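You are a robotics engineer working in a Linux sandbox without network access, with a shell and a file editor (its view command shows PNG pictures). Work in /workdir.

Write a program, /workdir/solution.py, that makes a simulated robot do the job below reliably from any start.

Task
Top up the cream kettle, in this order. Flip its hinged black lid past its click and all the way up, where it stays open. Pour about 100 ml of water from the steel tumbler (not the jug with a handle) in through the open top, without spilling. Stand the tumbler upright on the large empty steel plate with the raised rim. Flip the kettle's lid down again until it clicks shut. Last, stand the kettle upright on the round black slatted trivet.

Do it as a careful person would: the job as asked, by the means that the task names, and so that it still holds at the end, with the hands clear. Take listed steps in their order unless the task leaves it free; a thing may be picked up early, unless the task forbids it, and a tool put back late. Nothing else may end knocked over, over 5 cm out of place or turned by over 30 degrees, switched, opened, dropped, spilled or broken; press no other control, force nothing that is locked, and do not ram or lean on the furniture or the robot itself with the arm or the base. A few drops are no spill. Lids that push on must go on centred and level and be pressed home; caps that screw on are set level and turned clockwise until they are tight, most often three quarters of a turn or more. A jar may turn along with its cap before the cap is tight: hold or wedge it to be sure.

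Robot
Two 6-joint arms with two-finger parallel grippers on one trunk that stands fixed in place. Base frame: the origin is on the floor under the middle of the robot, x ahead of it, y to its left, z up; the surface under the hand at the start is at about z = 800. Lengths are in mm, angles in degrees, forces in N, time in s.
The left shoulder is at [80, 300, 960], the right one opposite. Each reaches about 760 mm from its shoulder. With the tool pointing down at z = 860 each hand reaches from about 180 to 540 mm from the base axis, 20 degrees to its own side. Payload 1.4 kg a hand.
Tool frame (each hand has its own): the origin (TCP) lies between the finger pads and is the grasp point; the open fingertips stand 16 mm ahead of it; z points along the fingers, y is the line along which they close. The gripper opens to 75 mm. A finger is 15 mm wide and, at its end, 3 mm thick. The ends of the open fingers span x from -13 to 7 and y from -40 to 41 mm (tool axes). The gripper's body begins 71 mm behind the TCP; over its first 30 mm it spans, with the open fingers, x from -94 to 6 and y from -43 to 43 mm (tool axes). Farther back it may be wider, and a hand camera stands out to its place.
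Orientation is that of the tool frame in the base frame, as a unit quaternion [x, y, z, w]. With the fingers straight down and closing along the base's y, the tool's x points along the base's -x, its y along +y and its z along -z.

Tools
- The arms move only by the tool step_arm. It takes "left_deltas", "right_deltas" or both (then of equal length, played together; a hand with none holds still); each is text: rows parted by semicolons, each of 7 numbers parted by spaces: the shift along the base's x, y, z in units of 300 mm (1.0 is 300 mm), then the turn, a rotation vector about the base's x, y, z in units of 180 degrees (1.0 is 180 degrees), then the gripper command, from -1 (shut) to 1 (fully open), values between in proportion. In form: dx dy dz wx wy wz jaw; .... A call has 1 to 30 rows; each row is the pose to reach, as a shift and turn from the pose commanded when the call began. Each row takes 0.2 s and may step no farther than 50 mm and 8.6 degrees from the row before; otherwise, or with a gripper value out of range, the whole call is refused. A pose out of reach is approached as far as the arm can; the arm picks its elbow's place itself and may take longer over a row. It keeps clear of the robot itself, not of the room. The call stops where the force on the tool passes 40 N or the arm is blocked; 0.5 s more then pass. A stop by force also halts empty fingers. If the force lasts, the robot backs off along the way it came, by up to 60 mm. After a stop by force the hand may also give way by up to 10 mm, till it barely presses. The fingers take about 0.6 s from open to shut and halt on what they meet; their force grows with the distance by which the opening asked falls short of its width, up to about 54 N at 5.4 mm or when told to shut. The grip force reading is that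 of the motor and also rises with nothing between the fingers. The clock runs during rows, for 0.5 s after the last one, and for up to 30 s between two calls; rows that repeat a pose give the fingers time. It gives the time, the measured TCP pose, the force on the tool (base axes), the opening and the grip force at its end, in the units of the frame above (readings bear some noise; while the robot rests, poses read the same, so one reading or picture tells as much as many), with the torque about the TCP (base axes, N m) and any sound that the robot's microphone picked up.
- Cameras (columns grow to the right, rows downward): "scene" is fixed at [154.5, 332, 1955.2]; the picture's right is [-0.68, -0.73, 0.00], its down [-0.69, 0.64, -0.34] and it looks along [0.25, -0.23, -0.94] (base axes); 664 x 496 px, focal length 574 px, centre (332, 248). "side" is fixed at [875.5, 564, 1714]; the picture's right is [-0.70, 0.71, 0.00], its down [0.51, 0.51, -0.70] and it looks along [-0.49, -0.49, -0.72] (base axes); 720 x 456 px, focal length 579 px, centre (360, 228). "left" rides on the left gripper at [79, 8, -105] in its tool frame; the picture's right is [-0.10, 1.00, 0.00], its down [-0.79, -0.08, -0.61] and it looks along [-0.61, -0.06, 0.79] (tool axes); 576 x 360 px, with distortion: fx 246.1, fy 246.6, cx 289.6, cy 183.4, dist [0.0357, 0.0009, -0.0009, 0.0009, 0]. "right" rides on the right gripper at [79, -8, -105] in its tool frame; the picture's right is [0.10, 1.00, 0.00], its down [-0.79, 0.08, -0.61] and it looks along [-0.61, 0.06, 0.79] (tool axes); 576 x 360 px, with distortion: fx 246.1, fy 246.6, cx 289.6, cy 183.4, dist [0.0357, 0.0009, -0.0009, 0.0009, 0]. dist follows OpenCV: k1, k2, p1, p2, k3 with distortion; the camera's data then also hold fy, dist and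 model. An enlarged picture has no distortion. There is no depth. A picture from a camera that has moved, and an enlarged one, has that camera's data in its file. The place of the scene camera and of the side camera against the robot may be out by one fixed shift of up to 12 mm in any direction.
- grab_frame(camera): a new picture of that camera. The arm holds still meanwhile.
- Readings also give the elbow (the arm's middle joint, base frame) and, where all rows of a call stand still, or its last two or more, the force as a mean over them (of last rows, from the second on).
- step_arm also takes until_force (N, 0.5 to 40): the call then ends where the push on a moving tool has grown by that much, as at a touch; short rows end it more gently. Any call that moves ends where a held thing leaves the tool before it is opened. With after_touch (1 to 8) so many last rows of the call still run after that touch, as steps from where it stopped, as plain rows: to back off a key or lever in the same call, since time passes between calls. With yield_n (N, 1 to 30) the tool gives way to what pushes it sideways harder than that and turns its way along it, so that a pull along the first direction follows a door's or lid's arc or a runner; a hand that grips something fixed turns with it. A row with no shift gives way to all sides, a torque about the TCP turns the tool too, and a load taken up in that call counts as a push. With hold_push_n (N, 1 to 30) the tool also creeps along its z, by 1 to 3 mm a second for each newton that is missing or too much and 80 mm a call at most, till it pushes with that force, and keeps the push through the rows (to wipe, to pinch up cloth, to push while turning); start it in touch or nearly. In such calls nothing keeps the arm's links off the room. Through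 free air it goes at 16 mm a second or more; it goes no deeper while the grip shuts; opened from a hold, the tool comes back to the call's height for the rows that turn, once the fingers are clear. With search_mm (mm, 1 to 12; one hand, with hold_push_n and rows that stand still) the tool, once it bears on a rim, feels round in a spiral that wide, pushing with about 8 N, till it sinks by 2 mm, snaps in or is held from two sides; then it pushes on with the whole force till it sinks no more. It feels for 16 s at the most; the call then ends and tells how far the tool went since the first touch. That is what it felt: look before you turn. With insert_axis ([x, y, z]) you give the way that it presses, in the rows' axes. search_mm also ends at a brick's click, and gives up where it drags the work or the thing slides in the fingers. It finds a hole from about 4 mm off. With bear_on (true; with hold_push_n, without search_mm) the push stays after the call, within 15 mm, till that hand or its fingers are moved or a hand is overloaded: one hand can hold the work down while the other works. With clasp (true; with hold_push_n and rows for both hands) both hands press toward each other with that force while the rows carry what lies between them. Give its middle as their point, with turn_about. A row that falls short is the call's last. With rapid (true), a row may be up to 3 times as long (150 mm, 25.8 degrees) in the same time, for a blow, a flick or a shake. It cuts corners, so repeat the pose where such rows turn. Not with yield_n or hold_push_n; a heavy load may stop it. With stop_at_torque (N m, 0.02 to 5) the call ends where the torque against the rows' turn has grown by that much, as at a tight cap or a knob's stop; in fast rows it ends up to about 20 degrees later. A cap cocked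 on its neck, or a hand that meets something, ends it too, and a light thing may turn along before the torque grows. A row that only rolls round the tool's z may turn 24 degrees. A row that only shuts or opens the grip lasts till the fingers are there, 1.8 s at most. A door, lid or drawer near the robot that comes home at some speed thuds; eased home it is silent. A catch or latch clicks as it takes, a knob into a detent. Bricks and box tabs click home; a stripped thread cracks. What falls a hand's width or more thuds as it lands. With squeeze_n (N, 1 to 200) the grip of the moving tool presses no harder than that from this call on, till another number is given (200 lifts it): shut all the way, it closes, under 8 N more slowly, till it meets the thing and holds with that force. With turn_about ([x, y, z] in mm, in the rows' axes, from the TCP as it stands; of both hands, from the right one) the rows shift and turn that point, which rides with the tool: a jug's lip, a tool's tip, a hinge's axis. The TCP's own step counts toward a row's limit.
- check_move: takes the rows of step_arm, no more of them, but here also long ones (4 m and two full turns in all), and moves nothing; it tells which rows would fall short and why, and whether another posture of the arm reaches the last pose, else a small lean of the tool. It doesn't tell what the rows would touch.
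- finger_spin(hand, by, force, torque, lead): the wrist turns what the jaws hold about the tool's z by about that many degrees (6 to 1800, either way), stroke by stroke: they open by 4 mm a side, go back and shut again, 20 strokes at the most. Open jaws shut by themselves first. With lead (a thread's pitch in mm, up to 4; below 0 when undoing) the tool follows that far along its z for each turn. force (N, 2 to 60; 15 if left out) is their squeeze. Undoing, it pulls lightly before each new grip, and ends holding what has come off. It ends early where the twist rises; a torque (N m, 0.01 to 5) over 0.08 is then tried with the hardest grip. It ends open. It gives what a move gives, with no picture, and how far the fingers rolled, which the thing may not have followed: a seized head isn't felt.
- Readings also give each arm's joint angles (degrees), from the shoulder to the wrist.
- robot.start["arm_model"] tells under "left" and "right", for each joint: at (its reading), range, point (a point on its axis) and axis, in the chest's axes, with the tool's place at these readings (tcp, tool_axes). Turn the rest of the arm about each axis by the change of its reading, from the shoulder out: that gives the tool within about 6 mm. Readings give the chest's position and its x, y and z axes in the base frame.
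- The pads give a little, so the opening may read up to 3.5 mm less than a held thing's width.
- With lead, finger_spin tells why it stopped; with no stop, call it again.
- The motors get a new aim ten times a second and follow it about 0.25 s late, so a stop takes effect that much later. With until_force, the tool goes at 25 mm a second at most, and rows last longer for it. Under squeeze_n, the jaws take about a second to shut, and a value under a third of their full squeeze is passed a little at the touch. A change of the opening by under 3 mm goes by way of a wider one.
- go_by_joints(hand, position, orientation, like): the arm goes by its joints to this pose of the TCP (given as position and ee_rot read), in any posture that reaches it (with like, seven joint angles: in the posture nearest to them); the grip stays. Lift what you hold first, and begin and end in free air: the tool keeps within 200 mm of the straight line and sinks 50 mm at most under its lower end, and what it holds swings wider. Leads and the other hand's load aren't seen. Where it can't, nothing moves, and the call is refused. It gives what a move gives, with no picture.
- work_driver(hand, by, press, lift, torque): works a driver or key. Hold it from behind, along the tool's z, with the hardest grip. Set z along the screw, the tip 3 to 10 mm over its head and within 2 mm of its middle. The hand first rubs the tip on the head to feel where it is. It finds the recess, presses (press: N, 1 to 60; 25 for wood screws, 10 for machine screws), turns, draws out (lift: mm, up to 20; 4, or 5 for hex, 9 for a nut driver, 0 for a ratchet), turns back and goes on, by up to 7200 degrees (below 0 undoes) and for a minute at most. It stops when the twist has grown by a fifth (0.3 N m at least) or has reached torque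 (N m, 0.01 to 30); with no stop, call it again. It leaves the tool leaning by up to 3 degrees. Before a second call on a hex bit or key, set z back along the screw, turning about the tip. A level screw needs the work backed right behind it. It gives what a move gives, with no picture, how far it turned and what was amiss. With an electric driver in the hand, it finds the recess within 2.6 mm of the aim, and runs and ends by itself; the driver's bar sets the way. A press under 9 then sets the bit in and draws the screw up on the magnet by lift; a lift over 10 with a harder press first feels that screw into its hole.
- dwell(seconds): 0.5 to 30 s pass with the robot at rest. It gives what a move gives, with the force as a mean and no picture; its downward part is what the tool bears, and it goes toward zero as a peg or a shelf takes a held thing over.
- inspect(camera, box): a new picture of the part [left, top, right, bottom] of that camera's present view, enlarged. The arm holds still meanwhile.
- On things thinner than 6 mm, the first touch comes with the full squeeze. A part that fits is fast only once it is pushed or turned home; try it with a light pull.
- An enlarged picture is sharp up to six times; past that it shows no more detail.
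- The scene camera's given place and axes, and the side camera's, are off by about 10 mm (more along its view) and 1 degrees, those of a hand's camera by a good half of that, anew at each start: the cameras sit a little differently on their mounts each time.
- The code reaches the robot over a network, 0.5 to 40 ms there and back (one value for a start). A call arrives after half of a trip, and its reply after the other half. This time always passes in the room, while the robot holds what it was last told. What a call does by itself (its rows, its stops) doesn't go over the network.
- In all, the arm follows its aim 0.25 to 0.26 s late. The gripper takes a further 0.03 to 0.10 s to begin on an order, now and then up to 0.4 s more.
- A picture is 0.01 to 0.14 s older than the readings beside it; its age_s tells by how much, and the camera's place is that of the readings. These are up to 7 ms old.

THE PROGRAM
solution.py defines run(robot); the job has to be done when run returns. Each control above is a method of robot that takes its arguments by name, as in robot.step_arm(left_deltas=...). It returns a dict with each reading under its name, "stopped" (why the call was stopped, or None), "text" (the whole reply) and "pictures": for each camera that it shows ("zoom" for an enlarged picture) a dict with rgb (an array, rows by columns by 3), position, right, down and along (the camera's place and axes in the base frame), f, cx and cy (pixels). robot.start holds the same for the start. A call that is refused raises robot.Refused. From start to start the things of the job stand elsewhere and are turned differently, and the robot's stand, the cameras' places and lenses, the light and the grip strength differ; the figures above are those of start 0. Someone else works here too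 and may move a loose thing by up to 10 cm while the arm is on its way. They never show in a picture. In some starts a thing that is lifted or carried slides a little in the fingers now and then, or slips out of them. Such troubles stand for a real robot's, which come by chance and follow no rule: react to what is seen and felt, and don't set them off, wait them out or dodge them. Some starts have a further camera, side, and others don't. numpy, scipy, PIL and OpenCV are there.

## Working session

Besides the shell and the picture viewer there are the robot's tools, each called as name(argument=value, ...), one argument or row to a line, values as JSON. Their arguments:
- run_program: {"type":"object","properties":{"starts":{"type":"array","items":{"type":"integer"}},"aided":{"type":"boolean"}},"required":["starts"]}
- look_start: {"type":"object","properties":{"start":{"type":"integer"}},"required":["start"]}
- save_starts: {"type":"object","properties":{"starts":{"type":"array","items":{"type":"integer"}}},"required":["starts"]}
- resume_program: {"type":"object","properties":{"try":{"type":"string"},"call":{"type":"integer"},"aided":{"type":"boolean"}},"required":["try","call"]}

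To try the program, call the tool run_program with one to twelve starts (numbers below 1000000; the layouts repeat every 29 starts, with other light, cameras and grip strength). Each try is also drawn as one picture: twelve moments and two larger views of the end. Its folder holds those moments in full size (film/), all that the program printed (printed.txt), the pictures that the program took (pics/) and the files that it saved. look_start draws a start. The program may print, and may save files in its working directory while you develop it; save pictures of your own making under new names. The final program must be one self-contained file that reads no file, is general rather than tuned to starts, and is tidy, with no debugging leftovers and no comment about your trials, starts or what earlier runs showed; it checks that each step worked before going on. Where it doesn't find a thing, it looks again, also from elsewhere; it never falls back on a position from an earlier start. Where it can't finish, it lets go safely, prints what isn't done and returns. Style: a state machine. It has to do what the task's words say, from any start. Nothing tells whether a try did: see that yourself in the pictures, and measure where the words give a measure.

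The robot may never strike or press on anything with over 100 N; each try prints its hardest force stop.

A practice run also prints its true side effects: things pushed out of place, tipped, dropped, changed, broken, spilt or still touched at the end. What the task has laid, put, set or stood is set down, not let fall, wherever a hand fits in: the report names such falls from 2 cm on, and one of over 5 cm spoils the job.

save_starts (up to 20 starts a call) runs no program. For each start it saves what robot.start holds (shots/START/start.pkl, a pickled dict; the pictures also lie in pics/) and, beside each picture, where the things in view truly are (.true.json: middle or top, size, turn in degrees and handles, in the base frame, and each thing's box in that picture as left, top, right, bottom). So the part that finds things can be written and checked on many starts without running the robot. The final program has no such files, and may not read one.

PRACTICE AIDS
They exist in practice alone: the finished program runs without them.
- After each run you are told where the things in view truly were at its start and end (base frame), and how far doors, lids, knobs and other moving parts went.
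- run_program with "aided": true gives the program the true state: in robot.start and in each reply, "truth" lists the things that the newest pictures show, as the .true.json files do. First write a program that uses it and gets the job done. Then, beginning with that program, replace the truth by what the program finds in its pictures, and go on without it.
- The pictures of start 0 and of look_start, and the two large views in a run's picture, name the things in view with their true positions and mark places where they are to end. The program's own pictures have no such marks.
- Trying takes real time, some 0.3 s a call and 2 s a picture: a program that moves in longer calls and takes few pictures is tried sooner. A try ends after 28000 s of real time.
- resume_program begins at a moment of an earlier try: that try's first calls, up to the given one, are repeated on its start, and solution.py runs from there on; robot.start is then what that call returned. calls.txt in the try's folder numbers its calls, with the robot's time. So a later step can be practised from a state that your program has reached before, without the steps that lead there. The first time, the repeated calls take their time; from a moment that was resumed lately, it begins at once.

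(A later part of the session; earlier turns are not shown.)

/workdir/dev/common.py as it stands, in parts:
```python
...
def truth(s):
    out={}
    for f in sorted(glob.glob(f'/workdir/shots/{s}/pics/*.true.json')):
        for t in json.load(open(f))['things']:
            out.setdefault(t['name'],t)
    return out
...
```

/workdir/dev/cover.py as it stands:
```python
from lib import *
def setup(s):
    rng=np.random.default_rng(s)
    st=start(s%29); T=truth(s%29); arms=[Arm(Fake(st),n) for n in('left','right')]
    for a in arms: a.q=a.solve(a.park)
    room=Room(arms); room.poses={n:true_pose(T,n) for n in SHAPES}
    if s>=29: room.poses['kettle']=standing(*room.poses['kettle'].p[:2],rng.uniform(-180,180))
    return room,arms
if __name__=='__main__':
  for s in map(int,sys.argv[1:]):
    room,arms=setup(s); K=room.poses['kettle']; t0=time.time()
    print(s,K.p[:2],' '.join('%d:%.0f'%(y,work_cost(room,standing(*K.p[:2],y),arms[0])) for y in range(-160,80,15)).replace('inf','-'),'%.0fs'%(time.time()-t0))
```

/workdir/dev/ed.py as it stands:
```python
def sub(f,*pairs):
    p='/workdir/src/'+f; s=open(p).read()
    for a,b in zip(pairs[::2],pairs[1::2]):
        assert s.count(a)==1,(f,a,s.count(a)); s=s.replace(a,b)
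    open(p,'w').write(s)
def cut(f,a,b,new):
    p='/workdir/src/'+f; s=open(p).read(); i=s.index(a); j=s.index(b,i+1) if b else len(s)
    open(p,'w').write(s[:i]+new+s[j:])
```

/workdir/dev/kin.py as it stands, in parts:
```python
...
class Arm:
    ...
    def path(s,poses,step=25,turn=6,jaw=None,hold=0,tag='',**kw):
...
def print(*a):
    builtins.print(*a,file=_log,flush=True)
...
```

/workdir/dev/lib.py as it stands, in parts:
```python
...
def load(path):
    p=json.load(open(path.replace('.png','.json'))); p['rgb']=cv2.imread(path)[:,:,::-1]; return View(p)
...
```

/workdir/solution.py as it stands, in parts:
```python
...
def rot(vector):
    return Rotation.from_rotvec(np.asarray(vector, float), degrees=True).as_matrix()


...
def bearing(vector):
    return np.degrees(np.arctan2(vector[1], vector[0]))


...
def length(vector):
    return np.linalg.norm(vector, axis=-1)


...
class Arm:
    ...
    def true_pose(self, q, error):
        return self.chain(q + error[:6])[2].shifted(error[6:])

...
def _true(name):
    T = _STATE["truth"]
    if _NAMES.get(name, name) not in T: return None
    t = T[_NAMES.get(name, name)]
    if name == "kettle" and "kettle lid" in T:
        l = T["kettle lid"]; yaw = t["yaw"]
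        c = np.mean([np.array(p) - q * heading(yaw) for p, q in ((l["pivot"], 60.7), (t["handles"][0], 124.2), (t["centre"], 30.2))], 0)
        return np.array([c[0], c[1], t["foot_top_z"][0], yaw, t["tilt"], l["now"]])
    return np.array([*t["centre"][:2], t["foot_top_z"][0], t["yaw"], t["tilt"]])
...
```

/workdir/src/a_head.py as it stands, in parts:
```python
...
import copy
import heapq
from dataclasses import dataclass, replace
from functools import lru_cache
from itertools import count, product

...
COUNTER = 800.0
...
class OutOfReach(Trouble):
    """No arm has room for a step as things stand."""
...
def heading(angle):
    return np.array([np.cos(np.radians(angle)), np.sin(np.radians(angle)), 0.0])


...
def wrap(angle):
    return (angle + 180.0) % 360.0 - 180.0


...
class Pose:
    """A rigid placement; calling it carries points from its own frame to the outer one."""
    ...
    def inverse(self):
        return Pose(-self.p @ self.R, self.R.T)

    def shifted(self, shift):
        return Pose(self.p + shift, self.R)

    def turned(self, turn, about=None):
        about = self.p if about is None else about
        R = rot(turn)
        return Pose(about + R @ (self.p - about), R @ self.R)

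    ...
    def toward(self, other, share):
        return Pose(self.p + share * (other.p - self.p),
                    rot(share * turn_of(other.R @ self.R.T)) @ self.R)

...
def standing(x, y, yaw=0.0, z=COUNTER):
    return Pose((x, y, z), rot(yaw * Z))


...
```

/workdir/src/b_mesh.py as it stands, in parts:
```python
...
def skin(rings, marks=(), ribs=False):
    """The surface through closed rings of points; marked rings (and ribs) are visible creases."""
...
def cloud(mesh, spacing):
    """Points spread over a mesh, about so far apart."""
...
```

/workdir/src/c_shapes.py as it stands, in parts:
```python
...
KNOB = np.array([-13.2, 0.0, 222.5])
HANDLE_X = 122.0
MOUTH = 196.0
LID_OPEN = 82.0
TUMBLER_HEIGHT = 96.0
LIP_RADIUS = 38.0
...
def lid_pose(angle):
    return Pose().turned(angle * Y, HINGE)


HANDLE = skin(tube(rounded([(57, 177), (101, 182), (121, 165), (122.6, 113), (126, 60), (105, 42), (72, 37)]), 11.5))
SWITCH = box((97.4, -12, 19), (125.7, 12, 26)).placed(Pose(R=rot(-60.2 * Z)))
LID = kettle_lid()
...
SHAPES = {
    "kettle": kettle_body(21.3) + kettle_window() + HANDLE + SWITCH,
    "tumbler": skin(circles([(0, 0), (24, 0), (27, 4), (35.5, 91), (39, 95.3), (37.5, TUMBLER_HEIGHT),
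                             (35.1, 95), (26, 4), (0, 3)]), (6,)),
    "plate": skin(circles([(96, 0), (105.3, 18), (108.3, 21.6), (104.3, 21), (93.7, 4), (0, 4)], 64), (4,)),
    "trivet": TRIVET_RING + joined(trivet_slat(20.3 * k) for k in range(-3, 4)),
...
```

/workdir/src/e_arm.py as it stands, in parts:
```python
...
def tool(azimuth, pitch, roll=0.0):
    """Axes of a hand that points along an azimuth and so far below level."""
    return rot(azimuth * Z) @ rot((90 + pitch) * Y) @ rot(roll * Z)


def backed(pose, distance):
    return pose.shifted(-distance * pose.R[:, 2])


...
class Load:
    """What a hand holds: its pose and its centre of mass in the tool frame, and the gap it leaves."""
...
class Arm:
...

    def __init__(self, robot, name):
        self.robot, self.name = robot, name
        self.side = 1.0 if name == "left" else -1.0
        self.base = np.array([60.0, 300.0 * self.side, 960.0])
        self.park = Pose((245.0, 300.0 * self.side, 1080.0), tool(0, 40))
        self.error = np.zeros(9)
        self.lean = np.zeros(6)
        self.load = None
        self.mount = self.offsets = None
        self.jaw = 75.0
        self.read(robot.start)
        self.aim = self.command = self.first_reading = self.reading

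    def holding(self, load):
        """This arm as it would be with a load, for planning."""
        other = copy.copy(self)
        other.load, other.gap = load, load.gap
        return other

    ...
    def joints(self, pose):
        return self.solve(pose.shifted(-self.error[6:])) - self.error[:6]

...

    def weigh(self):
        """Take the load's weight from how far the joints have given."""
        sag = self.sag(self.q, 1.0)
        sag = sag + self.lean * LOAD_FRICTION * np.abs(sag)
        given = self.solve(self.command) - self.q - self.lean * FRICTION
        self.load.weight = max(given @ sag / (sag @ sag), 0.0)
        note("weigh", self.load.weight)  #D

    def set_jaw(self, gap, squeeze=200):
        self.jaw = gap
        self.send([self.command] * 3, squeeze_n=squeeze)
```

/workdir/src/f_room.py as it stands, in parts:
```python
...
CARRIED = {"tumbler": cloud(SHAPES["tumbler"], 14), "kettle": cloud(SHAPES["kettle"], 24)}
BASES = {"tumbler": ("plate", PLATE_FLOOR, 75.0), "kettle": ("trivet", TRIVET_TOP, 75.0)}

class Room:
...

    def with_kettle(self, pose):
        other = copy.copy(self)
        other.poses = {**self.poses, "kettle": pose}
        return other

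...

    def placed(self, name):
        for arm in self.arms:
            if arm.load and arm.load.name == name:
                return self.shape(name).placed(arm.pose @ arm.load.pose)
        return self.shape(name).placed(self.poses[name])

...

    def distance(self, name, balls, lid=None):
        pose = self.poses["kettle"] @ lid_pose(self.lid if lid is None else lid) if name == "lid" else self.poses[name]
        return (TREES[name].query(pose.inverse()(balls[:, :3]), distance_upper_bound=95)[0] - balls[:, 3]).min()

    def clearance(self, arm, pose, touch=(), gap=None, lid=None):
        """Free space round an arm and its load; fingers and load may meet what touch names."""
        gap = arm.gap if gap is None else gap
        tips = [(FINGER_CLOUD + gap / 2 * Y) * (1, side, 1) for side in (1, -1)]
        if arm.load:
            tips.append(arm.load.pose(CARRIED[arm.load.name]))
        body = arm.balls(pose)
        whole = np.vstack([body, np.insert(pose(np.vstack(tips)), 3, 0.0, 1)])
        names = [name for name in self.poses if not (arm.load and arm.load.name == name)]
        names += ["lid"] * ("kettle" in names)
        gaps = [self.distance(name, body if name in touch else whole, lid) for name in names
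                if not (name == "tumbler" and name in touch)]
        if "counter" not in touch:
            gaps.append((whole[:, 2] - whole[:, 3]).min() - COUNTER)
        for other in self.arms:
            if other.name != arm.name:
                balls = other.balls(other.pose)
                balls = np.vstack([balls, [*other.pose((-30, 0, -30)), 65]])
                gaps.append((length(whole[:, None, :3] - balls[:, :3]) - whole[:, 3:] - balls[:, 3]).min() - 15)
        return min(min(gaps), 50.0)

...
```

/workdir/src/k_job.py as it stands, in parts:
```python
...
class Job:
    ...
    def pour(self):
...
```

View /tmp/a.png

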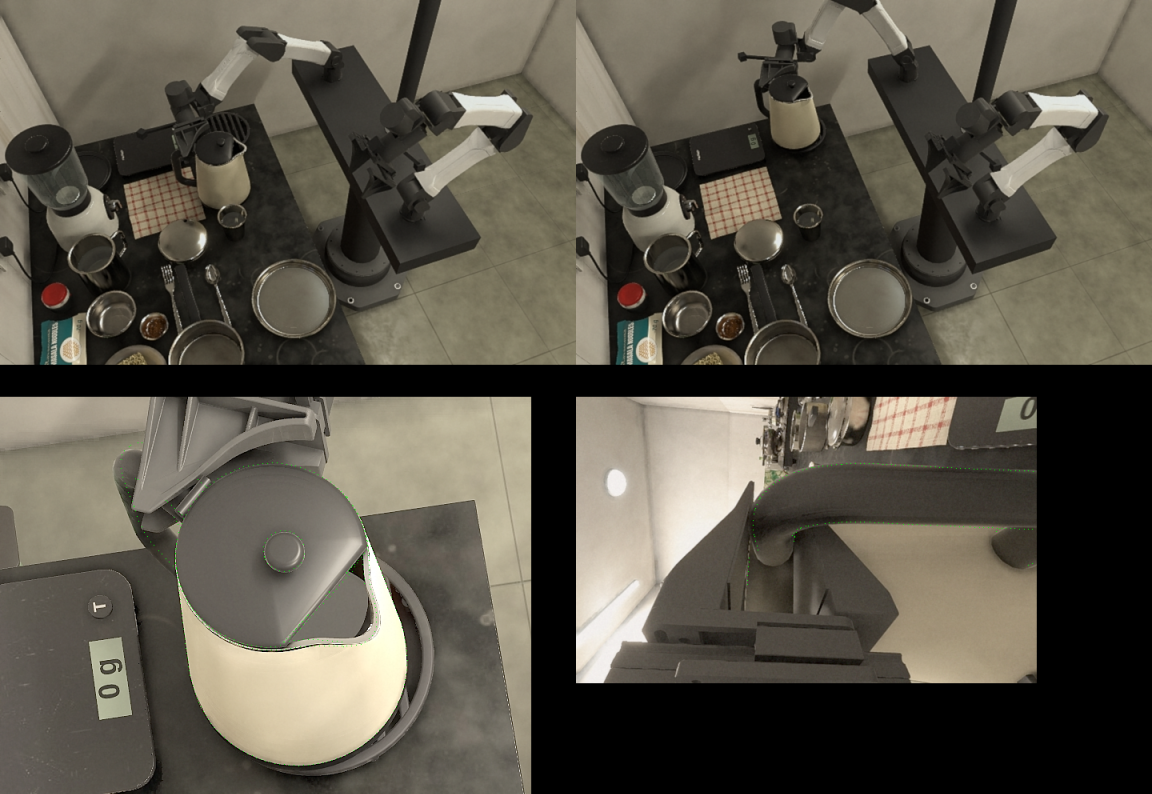

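```bash
cd /workdir/dev && ls ../runs/015_start24 | tr '\n' ' '; sed -n '/^def run(robot):/,$p' ../runs/015_start24/solution.py 2>/dev/null | sed -n '3,45p' | cut -c1-260; cat > /tmp/t.py <<'E'
from cover import *
for s in range(29):
    T=truth(s); K=true_pose(T,'kettle'); out=[]
    for n,t in T.items():
        if n.startswith('kettle') and n!='kettle base' or 'size' not in t or n in('checked dish cloth',): continue
        c=np.array(t['centre'])-K.p; sz=np.array(t['size']); 
        loc=np.abs(rot(-t.get('yaw',0)*Z)@c)[:2]
        d=length(c[:2])-sz[0]/2 if abs(sz[0]-sz[1])<4 else length(np.maximum(loc-sz[:2]/2,0))
        if d<165 or (t['foot_top_z'][1]>930 and d<300): out.append('%s %d@%d'%(n.replace('school ','').replace('steel ','')[:12],d,bearing(c)))
    print(s,round(K.yaw),'; '.join(o for o in out if 'box l' not in o))
E
./py /tmp/t.py
```

```text
calls.txt f005_sight0.png f015_kettle0.png f017_sight0.png f027_kettle0.png f029_sight0.png f041_kettle0.png f043_sight0.png f050_load0.png f050_load1.png film film.png log.txt moves.pkl pics printed.txt replies.pkl solution.py def run(robot):
    job=Job(robot); L,R=job.arms; room=job.room; eyes=job.eyes
    L.offsets=L.error=np.r_[1.4,.6,.4,.4,2.4,.3,0,0,0]; R.error=np.r_[-1.5,2.5,-1.9,4.4,0,1.3,0,0,0]
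    R.mount=(R.reading.inverse()@eyes.frames['right'].pose).nudged(np.r_[-10.8,-.7,4.2,0,-.1,0]); eyes.scene=eyes.scene.nudged(np.r_[-7.6,4.3,-23.3,.3,.9,-.4])
    room.poses=dict(kettle=standing(520.9,18.2,-90.3),tumbler=standing(542,171),plate=standing(450,414),trivet=standing(480,-210,90)); room.lid=0
    def reach(near,g,gap):
        R.jaw=gap; job.travel(R,near); eyes.sight(R,'kettle'); R.creep(near,g)
    K=room.poses['kettle']; az=bearing(K.p-R.base)+30-K.yaw
    way=[knob_grip(slid(K,(0,0,t)),az,(40,40),0) for t in np.linspace(0,-60,7)]
    reach(backed(way[0],STANDOFF),way[0],KNOB_GAP); R.set_jaw(0); note_pose('grip','kettle',K)
    R.follow(way[1:],130); note_pose('turned','kettle',K)
    R.follow(way[::-1][1:],130); note_pose('turned','kettle',K)
    R.set_jaw(KNOB_GAP); R.follow([backed(R.pose,STANDOFF)],80); job.park(); eyes.check('kettle')
    K=room.poses['kettle']; az=25-K.yaw
    way=[knob_grip(K,az,(38,38),a) for a in np.linspace(0,92,15)]
    reach(backed(way[0],STANDOFF),way[0],KNOB_GAP); R.set_jaw(0,12); note_pose('grip','kettle',K)
    R.follow(way[1:3],70); note_pose('a bit','kettle',K)
    R.follow(way[3:],90,touching=True); note_pose('open','kettle',K)
    R.set_jaw(KNOB_GAP); note_pose('let go','kettle',K)
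    R.follow([backed(R.pose,50).shifted(30*K.R[:,0])],70); note_pose('back','kettle',K); room.lid=82
    job.park(); eyes.check('kettle'); K=room.poses['kettle']
    way=[knob_grip(K,az,(38,38),a) for a in np.linspace(82,0,15)]
    reach(backed(way[0],STANDOFF),way[0],KNOB_GAP); R.set_jaw(0,12); note_pose('grip','kettle',K)
    R.follow(way[1:],90); note_pose('shut','kettle',K)
    for d in (12,25):
        R.follow([way[-1].shifted(-d*Z)],40,touching=True); note_pose('shut','kettle',K)
    R.follow([way[-1]],60,touching=True)
    R.set_jaw(KNOB_GAP); R.follow([backed(R.pose,STANDOFF)],80); room.lid=0; job.park(); eyes.check('kettle'); K=room.poses['kettle']
    grip=handle_grip(150,20); g=K@grip
    reach(drawn_back(g),g,HANDLE_GAP); R.set_jaw(0); note_pose('grip','kettle',K)
    R.load=kettle_load(grip,0,R.gap); R.follow([g.shifted(35*Z)],45,weight=10); R.weigh(); eyes.see_load(R)
    R.follow([K.shifted(43*Z)@R.load.pose.inverse()],45); eyes.see_load(R)
    spot=standing(480,-210,-120,818)
    R.follow([K.shifted(43*Z).toward(spot.shifted(25*Z),s)@R.load.pose.inverse() for s in (.25,.5,.75,1)],90); eyes.see_load(R); eyes.check('trivet')
    job.set_down(R,spot); job.park(); eyes.check('kettle')
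_E=Eyes.__init__
def _init(s,robot,room):
    robot.start['pictures']={c:robot.grab_frame(camera=c)['pictures'][c] for c in('scene','side','right')}; _E(s,robot,room)
Eyes.__init__=_init
import pickle as _pickle, time as _time
np.set_printoptions(precision=1, suppress=True, linewidth=200)
_LOG = open("log.txt", "w")
_STATE = dict(n=0, truth={}, time=0, rec=[])
0 -173 tumbler 140@116; tiffin box 141@30
1 -90 tumbler 114@108; trivet 142@-99
2 -169 trivet 148@-83
3 -172 tumbler 112@103; trivet 156@-93; tiffin box 161@31
4 8 
5 172 tumbler 161@105; trivet 125@-107; kitchen scal 145@-41
6 -90 tumbler 120@108; tiffin box 162@43
7 -84 tiffin box 149@29
8 72 trivet 156@-100
9 107 trivet 126@-100
10 -90 tiffin box 162@43
11 -121 tumbler 136@108
12 142 
13 15 tumbler 149@111
14 100 trivet 144@-100
15 -14 tumbler 127@89
16 98 trivet 140@-78
17 26 
18 88 trivet 141@-90
19 -14 tumbler 161@74
20 102 trivet 121@-73
21 -91 tumbler 121@72
22 -90 trivet 142@-99; tiffin box 162@43
23 14 
24 -90 tumbler 114@81; trivet 142@-99; tiffin box 162@43
25 3 tumbler 155@93; trivet 157@-77
26 180 tumbler 114@107
27 84 trivet 144@-83
28 -4 tumbler 152@99; trivet 103@-88
```

```bash
cd /workdir/dev && cat /tmp/lv.py; sed -n '/^def run(robot):/,/^_E=Eyes/p' ../runs/014_start24/solution.py | sed -n '3,45p' | cut -c1-260; grep -E "see_load|sight|plan" ../runs/014*/log.txt | cut -c1-220
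```

```text
import sys,glob; sys.path.insert(0,'dev')
from lib import *
P="""003_start13/pics/002 003_start20/pics/002 008_start22/pics/010 008_start38/pics/010 008_start4/pics/010 008_start9/pics/010 009_start1/pics/006 009_start8/pics/006 010_start24/pics/006""".split()
ims=[]
for p in P:
    v=load('runs/'+p+'_zoom.png'); s=int(p.split('start')[1].split('/')[0]); pose=true_pose(truth(s),'tumbler'); m=SHAPES['tumbler']
    t,sc=shift_align(v,m.placed(pose)); v=v.from_pose(v.pose.turned(t))
    x,sup=fit(lambda x:[(v,m.placed(pose.shifted(x)),None)],np.zeros(3),(8,8,15),(3,2,1.5,1,.7),count=600); pose=pose.shifted(x)
    levels=np.arange(3,96,0.5)
    rings=pose(circles(np.c_[inner_radius(levels),levels],180))
    uv=v.project(rings); 
    up=(pose.p[2]+96-rings[...,2])/(v.pose.p[2]-rings[...,2]); vis=length((rings+up[...,None]*(v.pose.p-rings)-pose.p)[...,:2])<34
    n=unit(uv-uv.mean(1,keepdims=True)); F=sample(v.edge_field(0.7),uv)
    a=(F[...,0]*(n[...,0]**2-n[...,1]**2)+F[...,1]*2*n[...,0]*n[...,1])
    sc=(a*vis).sum(1)/np.maximum(vis.sum(1),30)
    g=sample(v.slope,uv); gr=(g[...,:3]*n[...,:1]+g[...,3:]*n[...,1:]); sg=-np.tanh(gr[...,2]/v.grain)
    s2=(sg*vis).sum(1)/np.maximum(vis.sum(1),30)
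    pk=lambda sc:[(levels[i],round(sc[i],2)) for i in np.argsort(-sc) if sc[i]==sc[max(i-5,0):i+6].max()][:4]
    L=pk(s2)[0][0]
    print(s,x.round(1),sup.round(2),'view',round(np.degrees(np.arccos(unit(v.pose.p-pose.p)[2]))),np.array(pk(sc)).tolist(),np.array(pk(s2)).tolist(),round(water_volume(L)))
    ims.append(cv2.resize(sample(v.rgb,uv)[::-1],None,fx=2,fy=2))
sheet(ims,3,'/tmp/a.png')
WAY,SPEED,RISE=-110,130,25
def run(robot):
    job=Job(robot); L,R=job.arms; room=job.room; eyes=job.eyes
    L.offsets=L.error=np.r_[1.4,.6,.4,.4,2.4,.3,0,0,0]; R.error=np.r_[-1.5,2.5,-1.9,4.4,0,1.3,0,0,0]
    L.mount=(L.reading.inverse()@eyes.frames['left'].pose).nudged(np.r_[12.1,16.6,-8.3,.4,.1,-.1]); eyes.scene=eyes.scene.nudged(np.r_[-7.6,4.3,-23.3,.3,.9,-.4])
    room.poses=dict(kettle=standing(524.5,17,-82),tumbler=standing(542,171),plate=standing(450,414),trivet=standing(480,-210,90)); room.lid=74.6
    g=tumbler_grip(-20).shifted(room.poses['tumbler'].p); near=above_rim(g)
    job.travel(L,near); eyes.sight(L,'tumbler'); L.jaw=RIM_GAP; L.follow([near]); L.creep(near,g); note_pose('at','tumbler',g)
    L.set_jaw(0); note_pose('grip','tumbler',g)
    L.load=tumbler_load(0,L.gap); L.follow([g.shifted(50*Z)],45,weight=2.3); eyes.see_load(L)
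    h=L.load.pose.inverse(); note('held',h.p,turn_of(h.R@tumbler_grip(0).R.T))
    tilted=lambda t: pouring(room.poses['kettle'],L.load,AZ,AZ+WAY,RISE,t)
    AZ=-20
    job.travel(L,tilted(30),110); L.follow([tilted(33)],60)
    L.follow([tilted(t) for t in (40,48,58,66)],SPEED); note_pose('tilt','tumbler',L.pose@L.load.pose)
    side=lambda b: eyes.picture('side',eyes.frames['side'].pose,b.points)
    for k in range(3):
        side(box((470,-30,950),(620,110,1100))); robot.dwell(seconds=0.7)
    L.follow([tilted(t) for t in (55,45,35,30)],130)
    job.travel(L,Pose((400,330,1100),tumbler_grip(0).R),110)
    side(box((470,-60,800),(680,200,1000))); eyes.look(box((470,-60,800),(680,200,900)).points)
_E=Eyes.__init__
def run(robot):
    t = _time.process_time()
    try: _run(_Robot(robot))
    finally: note("END cpu", _time.process_time() - t)
[5 92s] sight left tumbler [-0.9  2.1 -3.1] [79.8]
[13 101s] see_load tumbler [542.9 173.6 838.7 -19.5   1.5] [ 1.3  0.8 -3.3  0.8 -0.   0.6 -0.8 -0.1 -0. ] [92.5 75.5] TRUE [543. 174. 837. -21.   2.]
```

```bash
cd /workdir && cp -r src /tmp/src_old && python3 - <<'E'
import sys; sys.path.insert(0,'dev')
from ed import *
sub('a_head.py','import heapq\n','','from functools import lru_cache\n','','from itertools import count, product','from itertools import product')
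sub('c_shapes.py','HANDLE_X = 122.0\n','TOP_BAR = np.array([107.0, 0.0, 179.5])\n')
cut('f_room.py','    def with_kettle','    def placed','''    def imagined(self, kettle=None, lid=None):
        """This room with the kettle or its lid elsewhere, for planning."""
        other = copy.copy(self)
        other.poses = {**self.poses, "kettle": kettle or self.poses["kettle"]}
        other.lid = self.lid if lid is None else lid
        return other

    def shape(self, name):
        return kettle_shape(self.lid) if name == "kettle" else SHAPES[name]

''')
sub('f_room.py','''    def distance(self, name, balls, lid=None):
        pose = self.poses["kettle"] @ lid_pose(self.lid if lid is None else lid) if name == "lid" else self.poses[name]
''','''    def apart(self, name, other):
        return length((self.poses[name].p - self.poses[other].p)[:2])

    def distance(self, name, balls):
        pose = self.poses["kettle"] @ lid_pose(self.lid) if name == "lid" else self.poses[name]
''','touch=(), gap=None, lid=None):','touch=(), gap=None):','body if name in touch else whole, lid) for','body if name in touch else whole) for')
sub('c_shapes.py','''HANDLE = skin(''','''def kettle_shape(lid):
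    return SHAPES["kettle"] + LID.placed(lid_pose(lid))


HANDLE = skin(''')
cut('e_arm.py','    def weigh(self)','    def set_jaw','')
sub('e_arm.py','''    def __init__(self, robot, name):''','''    def __init__(self, robot, name):''','self.error = np.zeros(9)\n','self.error = self.offsets = np.zeros(9)\n','self.mount = self.offsets = None','self.mount = None')
E
cat > src/g_plans.py <<'E'
# ---------------------------------------------------------------- choosing grips

LID_SWING = 92.0        # the soft wrist has to be led past the lid's stop
CARRY_HEIGHT = 48.0
KETTLE_WEIGHT = 15.0    # with the joints' friction under it


@dataclass
class Check:
    """A pose that an arm has to reach, the clearance that is ample there, and what it may touch."""
    room: Room
    arm: Arm
    pose: Pose
    ample: float
    touch: tuple = ()
    gap: float = None

    def margin(self):
        return self.arm.margin(self.pose)

    def clearance(self):
        return self.room.clearance(self.arm, self.pose, self.touch, self.gap)


@dataclass
class Grasp:
    """How an arm takes hold of a thing: from near, opened to gap, it goes to pose and shuts to one of the widths."""
    arm: Arm
    name: str
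    near: Pose
    pose: Pose
    gap: float
    widths: tuple

    def checks(self, room, ample, touch):
        return [Check(room, self.arm, pose, ample, touch, self.gap) for pose in (self.pose, self.near)]

    def holds(self):
        return self.widths[0] < self.arm.gap < self.widths[1]


def shortage(value, ample):
    return 100.0 * max(1 - value / ample, 0.0) ** 2


def best_plan(options, what, ample_margin=25.0):
    """Of options (cost, checks, plan) the one with the most room to spare, as (cost, plan)."""
    ranked = [(cost + shortage(min(check.margin() for check in checks), ample_margin), checks, plan)
              for cost, checks, plan in options if all(check.margin() > 3 for check in checks)]
    least, best = np.inf, None
    for cost, checks, plan in sorted(ranked, key=lambda option: option[0]):
        worst = 0.0
        for check in checks:
            if cost + worst >= least:
                break
            lack = shortage(check.clearance(), check.ample)
            worst = max(worst, lack if lack < 60 else np.inf)
        if cost + worst < least:
            least, best = cost + worst, plan
            best_plan.kept = what, least, checks  #D
    if best is None:
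        raise OutOfReach(f"no way was found to {what}")
    return least, best


def cost_of(planner, *arguments):
    try:
        return planner(*arguments)[0]
    except OutOfReach:
        return np.inf


def azimuths(arm, point, step=10):
    """Directions from which an arm may come at a point, each with how far it is from straight."""
    return [(bearing(point - arm.base) + aside, abs(aside)) for aside in range(-80, 81, step)]


def knob_grasp(arm, kettle, azimuth, pitch, angle=0.0):
    """The grasp of the knob at a lid angle; azimuth and pitch are those over the lid."""
    lid = kettle @ lid_pose(angle)
    pose = lid @ Pose(KNOB, tool(azimuth, pitch)) @ Pose((4, 0, -4))
    return Grasp(arm, "kettle", backed(pose, 52).shifted(20 * lid.R[:, 2]), pose, 56.0, (16, 29))


def plan_lid(room, first, last):
    """Grasps of the knob along the lid's swing between two angles. It may swivel between the pads."""
    kettle = room.poses["kettle"]
    angles = np.linspace(first, last, 13)
    rooms = [room.imagined(lid=angle) for angle in angles[::4]]

    def swing(arm, azimuth, pitches, angles):
        return [knob_grasp(arm, kettle, azimuth - kettle.yaw, np.interp(angle, (0, LID_OPEN), pitches), angle)
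                for angle in angles]

    def options():
        for arm in room.arms:
            for (azimuth, aside), shut, raised in product(azimuths(arm, kettle.p), (28, 38, 50), (38, 50, 65)):
                way = swing(arm, azimuth, (shut, raised), angles[::4])
                checks = [check for grasp, trial in zip(way, rooms) for check in grasp.checks(trial, 18, ("lid",))]
                yield 0.05 * aside + 0.3 * abs(shut - 38) + 0.4 * abs(raised - shut), checks, (arm, azimuth, (shut, raised))

    cost, plan = best_plan(options(), "swing the lid")
    return cost, swing(*plan, angles)


def sweep_cost(room, turn):
    """How near the handle and the switch come to other things when the kettle is turned on the spot."""
    kettle, cost = room.poses["kettle"], 0.06 * abs(turn)
    poses = [kettle.turned(angle * Z) for angle in np.linspace(0, turn, int(abs(turn) / 6) + 2)]
    for name, price in (("tumbler", np.inf), ("plate", np.inf), ("trivet", 25.0)):
        gaps = [room.distance(name, np.insert(pose(JUTTING), 3, 0.0, 1)) for pose in poses]
        if min(gaps) < min(12.0, gaps[0] - 2):
            cost += price
    return cost + 8.0 * any(15 < pose.yaw < 60 for pose in poses)


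def plan_turn(room, turn):
    """Grasps of the knob that turn the kettle on the spot, by as much of a turn as one stroke gives."""
    kettle = room.poses["kettle"]

    def options():
        fewest = int(abs(turn) / 105) + 1
        for strokes in (fewest, fewest + 1, fewest + 3):
            rooms = [room.imagined(kettle.turned(angle * Z)) for angle in np.linspace(0, turn / strokes, 5)]
            for arm in room.arms:
                for (azimuth, aside), pitch in product(azimuths(arm, kettle.p, 20), (40, 52)):
                    way = [knob_grasp(arm, trial.poses["kettle"], azimuth - kettle.yaw - turn / strokes / 2, pitch)
                           for trial in rooms]
                    checks = [check for grasp, trial in zip(way, rooms) for check in grasp.checks(trial, 18, ("lid",))]
                    yield 20.0 * (strokes - fewest) + 0.05 * aside + 0.3 * (pitch - 40), checks, way

    return best_plan(options(), "turn the kettle")


def rim_grasp(arm, pose):
    return Grasp(arm, "tumbler", pose.shifted(48 * Z - 20 * heading(bearing(pose.R[:, 2]))), pose, 36.0, (1.5, 15))


def rim_pinch(arm, azimuth):
    """A hand that pinches the tumbler's wall on the arm's own side, in the tumbler's frame.

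    The rim is wider than the jaws open, so the tumbler cannot be held firmly round its body.
    """
    return Pose(R=rot(azimuth * Z)) @ Pose((3.0, 33.5 * arm.side, 86.0), rot(-13.5 * arm.side * X) @ tool(0, 32))


def tumbler_load(arm, weight):
    held = rim_pinch(arm, 0).shifted(2 * Z).inverse()
    return Load("tumbler", held, held(38 * Z), 8.0, weight)


def plan_tumbler(room, arm, foot):
    """The azimuth from which an arm takes the tumbler from a place, or sets it down there."""
    def options():
        for azimuth, aside in azimuths(arm, foot, 8):
            grasp = rim_grasp(arm, rim_pinch(arm, azimuth).shifted(foot))
            checks = grasp.checks(room, 30, ("tumbler", "plate", "counter"))
            yield 0.1 * aside + 0.3 * max(abs(azimuth) - 40, 0), checks, azimuth

    return best_plan(options(), "reach the tumbler's place")


def pouring(kettle, load, azimuth, direction, rise, forward, tilt):
    """The hand that tilts the tumbler toward a direction, with its lip over the kettle's mouth.

    The lip is raised by rise, and kept off the lid by being so far forward, toward the spout.
    """
    height = MOUTH + rise + np.interp(tilt, (0, 25, 45, 70, 90), (96, 85, 40, 14, 5))
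    lip = kettle((-forward, 0, height)) - 15 * heading(direction)
    upright = Pose(lip - TUMBLER_HEIGHT * Z - LIP_RADIUS * heading(direction), rot(azimuth * Z))
    return upright.turned(tilt * heading(direction + 90), lip) @ load.pose.inverse()


def plan_pour(room, arm):
    """Azimuth, direction, rise and forward for pouring."""
    kettle = room.poses["kettle"]

    def options():
        for (azimuth, aside), way, rise, forward in product(azimuths(arm, kettle.p), (90, 105, 120, 135),
                                                            (25, 40), (5, 18)):
            plan = azimuth, azimuth - way * arm.side, rise, forward
            checks = [Check(room, arm, pouring(kettle, arm.load, *plan, tilt), 30) for tilt in (70, 55, 42, 28)]
            yield 0.05 * aside + 0.2 * abs(way - 105) + 0.4 * (rise - 25) + 0.3 * (forward - 5), checks, plan

    return best_plan(options(), "pour")


def handle_grasp(arm, pose):
    return Grasp(arm, "kettle", backed(pose, 70).turned(8 * arm.side * Z), pose, 60.0, (19, 31))


def bar_grip(arm, azimuth):
    """A level hand with one finger over the handle's top bar and one under it, in the kettle's frame.

    Held anywhere else, the full kettle twists between the pads.
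    """
    return Pose(TOP_BAR, tool(-azimuth * arm.side, 0, 90 * arm.side)) @ Pose((-6, 0, 20))


def kettle_load(held, weight):
    return Load("kettle", held, held((10, 0, 80)), 25.0, weight)


def raised(spot):
    return Pose((*spot.p[:2], COUNTER + CARRY_HEIGHT), spot.R)


def plan_carry(room, foot):
    """The grasp that carries the kettle to a place, and the kettle's pose there. The less the arm sags, the better."""
    kettle = room.poses["kettle"]

    def sag(arm, pose):
        q = arm.joints(pose)
        return length(arm.true_pose(q + arm.sag(q, KETTLE_WEIGHT), arm.error).p - pose.p)

    def options():
        for arm, azimuth, turn in product(room.arms, (112, 118, 124), range(-30, 31, 5)):
            grip = bar_grip(arm, azimuth)
            spot = Pose(foot, kettle.R).turned((bearing(foot - arm.base) - bearing(kettle.p - arm.base) + turn) * Z)
            take, leave = handle_grasp(arm, kettle @ grip), handle_grasp(arm, spot @ grip)
            laden = arm.holding(kettle_load(grip.inverse(), KETTLE_WEIGHT))
            checks = (take.checks(room, 12, ("kettle", "lid")) + leave.checks(room.imagined(spot), 12, ("kettle", "lid"))
                      + [Check(room, laden, raised(kettle).toward(raised(spot), share) @ grip, 15) for share in (0, 0.5, 1)])
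            yield 0.5 * (sag(laden, take.pose) + sag(laden, leave.pose)) + 0.7 * abs(azimuth - 118), checks, (take, spot)

    return best_plan(options(), "carry the kettle", 14.0)


def work_cost(room, arm):
    """How tight it is to work the lid, and for an arm to take the tumbler and pour."""
    opened = room.imagined(lid=LID_OPEN)
    try:
        return (plan_pour(opened, arm.holding(tumbler_load(arm, 2.4)))[0]
                + plan_tumbler(opened, arm, room.poses["tumbler"].p)[0] + plan_lid(room, 0, LID_SWING)[0])
    except OutOfReach:
        return np.inf


def best_turn(room, cost, step):
    """The turn of the kettle on the spot that gives the least cost(room), as (cost, turn)."""
    kettle, best = room.poses["kettle"], (cost(room), 0)
    for turn in range(step, 360, step):
        price, turn = min((20.0 + sweep_cost(room, way), way) for way in (turn, turn - 360))
        if price < best[0]:
            best = min(best, (price + cost(room.imagined(kettle.turned(turn * Z))), turn))
    return best


def better_place(room, arm, cost):
    """A free place for the kettle, a little nearer to an arm, where some turn of it makes cost(room) small."""
    kettle = room.poses["kettle"]
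    front = min(pose.p[0] for name, pose in room.poses.items() if name != "tumbler")
    places = []
    for back, aside in product((0, 50), (0, 50, 100)):
        foot = np.array([max(kettle.p[0] - back, front), kettle.p[1] + aside * arm.side, COUNTER])
        trial = room.imagined(Pose(foot, kettle.R))
        if all(trial.apart("kettle", name) > least for name, least in (("tumbler", 150), ("plate", 230), ("trivet", 200))):
            yaws = range(-120, 121, 30)
            places.append((min(cost(trial.imagined(standing(*foot[:2], yaw))) for yaw in yaws), *foot))
    least, *foot = min(places, default=(np.inf,))
    return least, np.array(foot)


E
python3 - <<'E'
import sys; sys.path.insert(0,'/workdir/dev')
from ed import *
sub('f_room.py','BASES = {','JUTTING = cloud(HANDLE + SWITCH, 10)\nBASES = {')
E
cat > /tmp/t.py <<'E'
from cover import *
def kept():
    w,c,ch=best_plan.kept; return '%s m%d c%d'%(ch[0].arm.name[0],min(k.margin() for k in ch),min(k.clearance() for k in ch))
for s in map(int,sys.argv[1:]):
    room,(L,R)=setup(s); K=room.poses['kettle']; t0=time.time(); o=f'{s} K{K.p[:2].round()} {K.yaw:.0f}:'
    try:
        wc=lambda r:work_cost(r,L)
        c,turn=best_turn(room,wc,12); o+=f' work {c:.0f} turn {turn} -> {wrap(K.yaw+turn):.0f}'
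        if c>130:
            c2,foot=better_place(room,L,wc); o+=f' better {c2:.0f} {foot[:2].round()}'
            if c2+60<c:
                c,turn=best_turn(room,lambda r:cost_of(plan_carry,r,foot),6); room.poses['kettle']=K.turned(turn*Z); room.poses['kettle']=K=plan_carry(room,foot)[1][1]; o+=f' carry {c:.0f} turn {turn}'
                c,turn=best_turn(room,wc,12); o+=f' work {c:.0f} turn {turn} -> {wrap(K.yaw+turn):.0f}'
        if turn: o+=' [spin %d %s]'%(plan_turn(room,turn)[0],kept())
        room.poses['kettle']=K=K.turned(turn*Z)
        o+=' [lid %d %s]'%(plan_lid(room,0,LID_SWING)[0],kept()); op=room.imagined(lid=82)
        o+=' [take %d %s]'%(plan_tumbler(op,L,room.poses['tumbler'].p)[0],kept())
        c,p=plan_pour(op,L.holding(tumbler_load(L,2.4))); o+=' [pour %d %s %s]'%(c,kept(),np.array(p).round())
        room.poses['tumbler']=room.poses['plate'].shifted(5*Z); o+=' [put %d]'%plan_tumbler(room,L,room.poses['tumbler'].p)[0]
        foot=room.poses['trivet'](18*Z); c,turn=best_turn(room,lambda r:cost_of(plan_carry,r,foot),6); room.poses['kettle']=K.turned(turn*Z)
        o+=f' turn {turn} [carry {plan_carry(room,foot)[0]:.0f} {kept()}]'
    except OutOfReach as e: o+=f' !!{e}'
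    print(o,'%.0fs'%(time.time()-t0),flush=True)
E
cd dev; (./py /tmp/t.py $(seq 0 2 28) > /tmp/o1 2>&1 &  ./py /tmp/t.py $(seq 1 2 28) > /tmp/o2 2>&1; wait); sort -n /tmp/o1 /tmp/o2
```

```text
0 K[508. -29.] -173: work 28 turn 84 -> -89 [spin 0 r m24 c21] [lid 1 r m25 c25] [take 0 l m34 c50] [pour 0 l m33 c27 [ -46. -151.   25.    5.]] [put 0] turn 54 [carry 74 r m13 c20] 13s
1 K[620. -81.] -90: work 105 turn 24 -> -66 [spin 4 r m19 c24] [lid 13 r m15 c24] [take 0 l m73 c50] [pour 70 l m5 c31 [  -4. -139.   25.   18.]] [put 0] turn 0 [carry 116 r m12 c25] 8s
2 K[470. -45.] -169: work 27 turn 84 -> -85 [spin 0 r m29 c20] [lid 1 r m25 c24] [take 0 l m25 c50] [pour 0 l m46 c29 [ -40. -145.   25.    5.]] [put 0] turn 48 [carry 74 r m14 c20] 13s
3 K[542.  59.] -172: work 28 turn 108 -> -64 [spin 0 l m36 c20] [lid 0 r m24 c25] [take 0 l m46 c50] [pour 0 l m49 c29 [ -17. -122.   25.    5.]] [put 0] turn 36 [carry 94 r m14 c20] 10s
4 K[496. -42.] 8: work 27 turn -84 -> -76 [spin 0 r m25 c19] [lid 1 r m26 c24] [take 0 l m47 c50] [pour 0 l m44 c29 [ -28. -133.   25.    5.]] [put 0] turn 36 [carry 85 r m11 c20] 18s
5 K[ 551. -128.] 172: work 38 turn 96 -> -92 [spin 20 r m43 c23] [lid 1 r m24 c25] [take 0 l m56 c50] [pour 11 l m23 c32 [ -21. -156.   25.   18.]] [put 0] turn 24 [carry 92 r m12 c20] 10s
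6 K[570. -31.] -90: work 7 turn 0 -> -90 [lid 2 r m22 c24] [take 0 l m55 c46] [pour 4 l m25 c26 [ -33. -153.   25.    5.]] [put 0] turn 54 [carry 87 r m12 c20] 6s
7 K[549. -29.] -84: work 2 turn 0 -> -84 [lid 1 r m24 c26] [take 0 l m39 c50] [pour 1 l m25 c26 [ -34. -139.   25.    5.]] [put 0] turn 48 [carry 82 r m13 c20] 6s
8 K[ 514. -103.] 72: work 37 turn 192 -> -96 [spin 9 r m17 c25] [lid 1 r m25 c25] [take 0 l m56 c37] [pour 4 l m31 c27 [ -32. -152.   25.    5.]] [put 0] turn 54 [carry 74 r m11 c20] 15s
9 K[503. -56.] 107: work 31 turn 168 -> -85 [spin 0 r m26 c20] [lid 1 r m23 c25] [take 0 l m65 c50] [pour 0 l m35 c29 [ -39. -144.   25.    5.]] [put 0] turn 24 [carry 91 r m12 c20] 14s
10 K[620. -31.] -90: work 20 turn 0 -> -90 [lid 8 r m25 c24] [take 0 l m46 c50] [pour 12 l m22 c33 [ -11. -146.   25.   18.]] [put 0] turn 54 [carry 96 r m11 c20] 6s
11 K[517.  10.] -121: work 25 turn 36 -> -85 [spin 0 l m45 c20] [lid 1 r m25 c25] [take 0 l m37 c50] [pour 1 l m39 c27 [ -42. -147.   25.    5.]] [put 0] turn 54 [carry 85 r m14 c20] 11s
12 K[492. -81.] 142: work 29 turn 132 -> -86 [spin 0 r m38 c19] [lid 1 r m23 c26] [take 0 l m43 c31] [pour 0 l m31 c28 [ -41. -146.   25.    5.]] [put 0] turn 42 [carry 75 r m11 c20] 12s
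13 K[500. -77.] 15: work 36 turn -84 -> -69 [spin 0 r m26 c19] [lid 2 r m26 c19] [take 0 l m38 c50] [pour 1 l m35 c28 [ -21. -126.   25.    5.]] [put 0] turn 30 [carry 74 r m11 c20] 17s
14 K[523. -45.] 100: work 32 turn 180 -> -80 [spin 20 r m37 c24] [lid 1 r m25 c25] [take 0 l m37 c50] [pour 0 l m31 c28 [ -37. -142.   25.    5.]] [put 0] turn 42 [carry 78 r m11 c20] 13s
15 K[485. -22.] -14: work 25 turn -60 -> -74 [spin 0 l m38 c24] [lid 1 r m25 c24] [take 0 l m46 c50] [pour 0 l m51 c29 [ -27. -132.   25.    5.]] [put 0] turn 42 [carry 75 r m11 c20] 15s
16 K[510. -18.] 98: work 32 turn 180 -> -82 [spin 20 l m28 c21] [lid 1 r m24 c25] [take 0 l m56 c50] [pour 0 l m41 c29 [ -35. -140.   25.    5.]] [put 0] turn 48 [carry 86 r m12 c20] 14s
17 K[517. -34.] 26: work 35 turn -96 -> -70 [spin 20 l m34 c19] [lid 0 r m23 c25] [take 0 l m46 c50] [pour 0 l m40 c28 [ -26. -131.   25.    5.]] [put 0] turn 36 [carry 91 r m10 c20] 16s
18 K[481. -28.] 88: work 33 turn 180 -> -92 [spin 1 r m21 c24] [lid 1 r m23 c25] [take 0 l m30 c50] [pour 0 l m42 c28 [ -48. -153.   25.    5.]] [put 0] turn 54 [carry 77 r m15 c20] 16s
19 K[455. -20.] -14: work 25 turn -60 -> -74 [spin 0 l m40 c24] [lid 1 r m24 c25] [take 0 l m49 c50] [pour 0 l m53 c29 [ -29. -134.   25.    5.]] [put 0] turn 42 [carry 71 r m12 c20] 18s
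20 K[ 572. -157.] 102: work inf turn -108 -> -6 better 14 [ 572. -107.] carry 124 turn 210 work 34 turn -36 -> -79 [spin 0 r m43 c23] [lid 0 r m24 c25] [take 0 l m45 c29] [pour 11 l m23 c30 [ -19. -154.   25.   18.]] [put 0] turn 36 [carry 98 r m11 c20] 22s
21 K[527. -70.] -91: work 5 turn 0 -> -91 [lid 1 r m25 c24] [take 0 l m73 c50] [pour 3 l m36 c29 [ -28. -148.   25.    5.]] [put 0] turn 48 [carry 87 r m15 c20] 6s
22 K[570.  19.] -90: work 12 turn 0 -> -90 [lid 8 r m25 c24] [take 0 l m43 c50] [pour 3 l m37 c30 [ -29. -149.   25.    5.]] [put 0] turn 60 [carry 92 r m12 c20] 6s
23 K[465.  -1.] 14: work 27 turn -84 -> -70 [spin 0 l m27 c24] [lid 1 r m26 c24] [take 0 l m60 c35] [pour 0 l m53 c28 [ -27. -132.   25.    5.]] [put 0] turn 36 [carry 79 r m13 c20] 19s
24 K[520.  19.] -90: work 2 turn 0 -> -90 [lid 1 r m24 c25] [take 0 l m57 c50] [pour 0 l m40 c28 [ -41. -146.   25.    5.]] [put 0] turn 60 [carry 83 r m13 c20] 6s
25 K[526.  31.] 3: work 26 turn -72 -> -69 [spin 0 l m32 c25] [lid 1 r m26 c23] [take 0 l m47 c50] [pour 0 l m49 c28 [ -20. -125.   25.    5.]] [put 0] turn 42 [carry 96 r m11 c20] 19s
26 K[504.   5.] 180: work 28 turn 108 -> -72 [spin 0 l m38 c20] [lid 1 r m25 c24] [take 0 l m39 c50] [pour 0 l m51 c28 [ -24. -129.   25.    5.]] [put 0] turn 42 [carry 80 r m12 c20] 11s
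27 K[ 531. -105.] 84: work 37 turn 192 -> -84 [spin 16 r m14 c22] [lid 1 r m26 c24] [take 0 l m55 c50] [pour 4 l m26 c28 [ -21. -141.   25.    5.]] [put 0] turn 42 [carry 85 r m10 c20] 14s
28 K[463. -51.] -4: work 26 turn -72 -> -76 [spin 0 l m32 c25] [lid 1 r m25 c24] [take 0 l m34 c50] [pour 0 l m50 c29 [ -31. -136.   25.    5.]] [put 0] turn 36 [carry 72 r m15 c20] 19s
```

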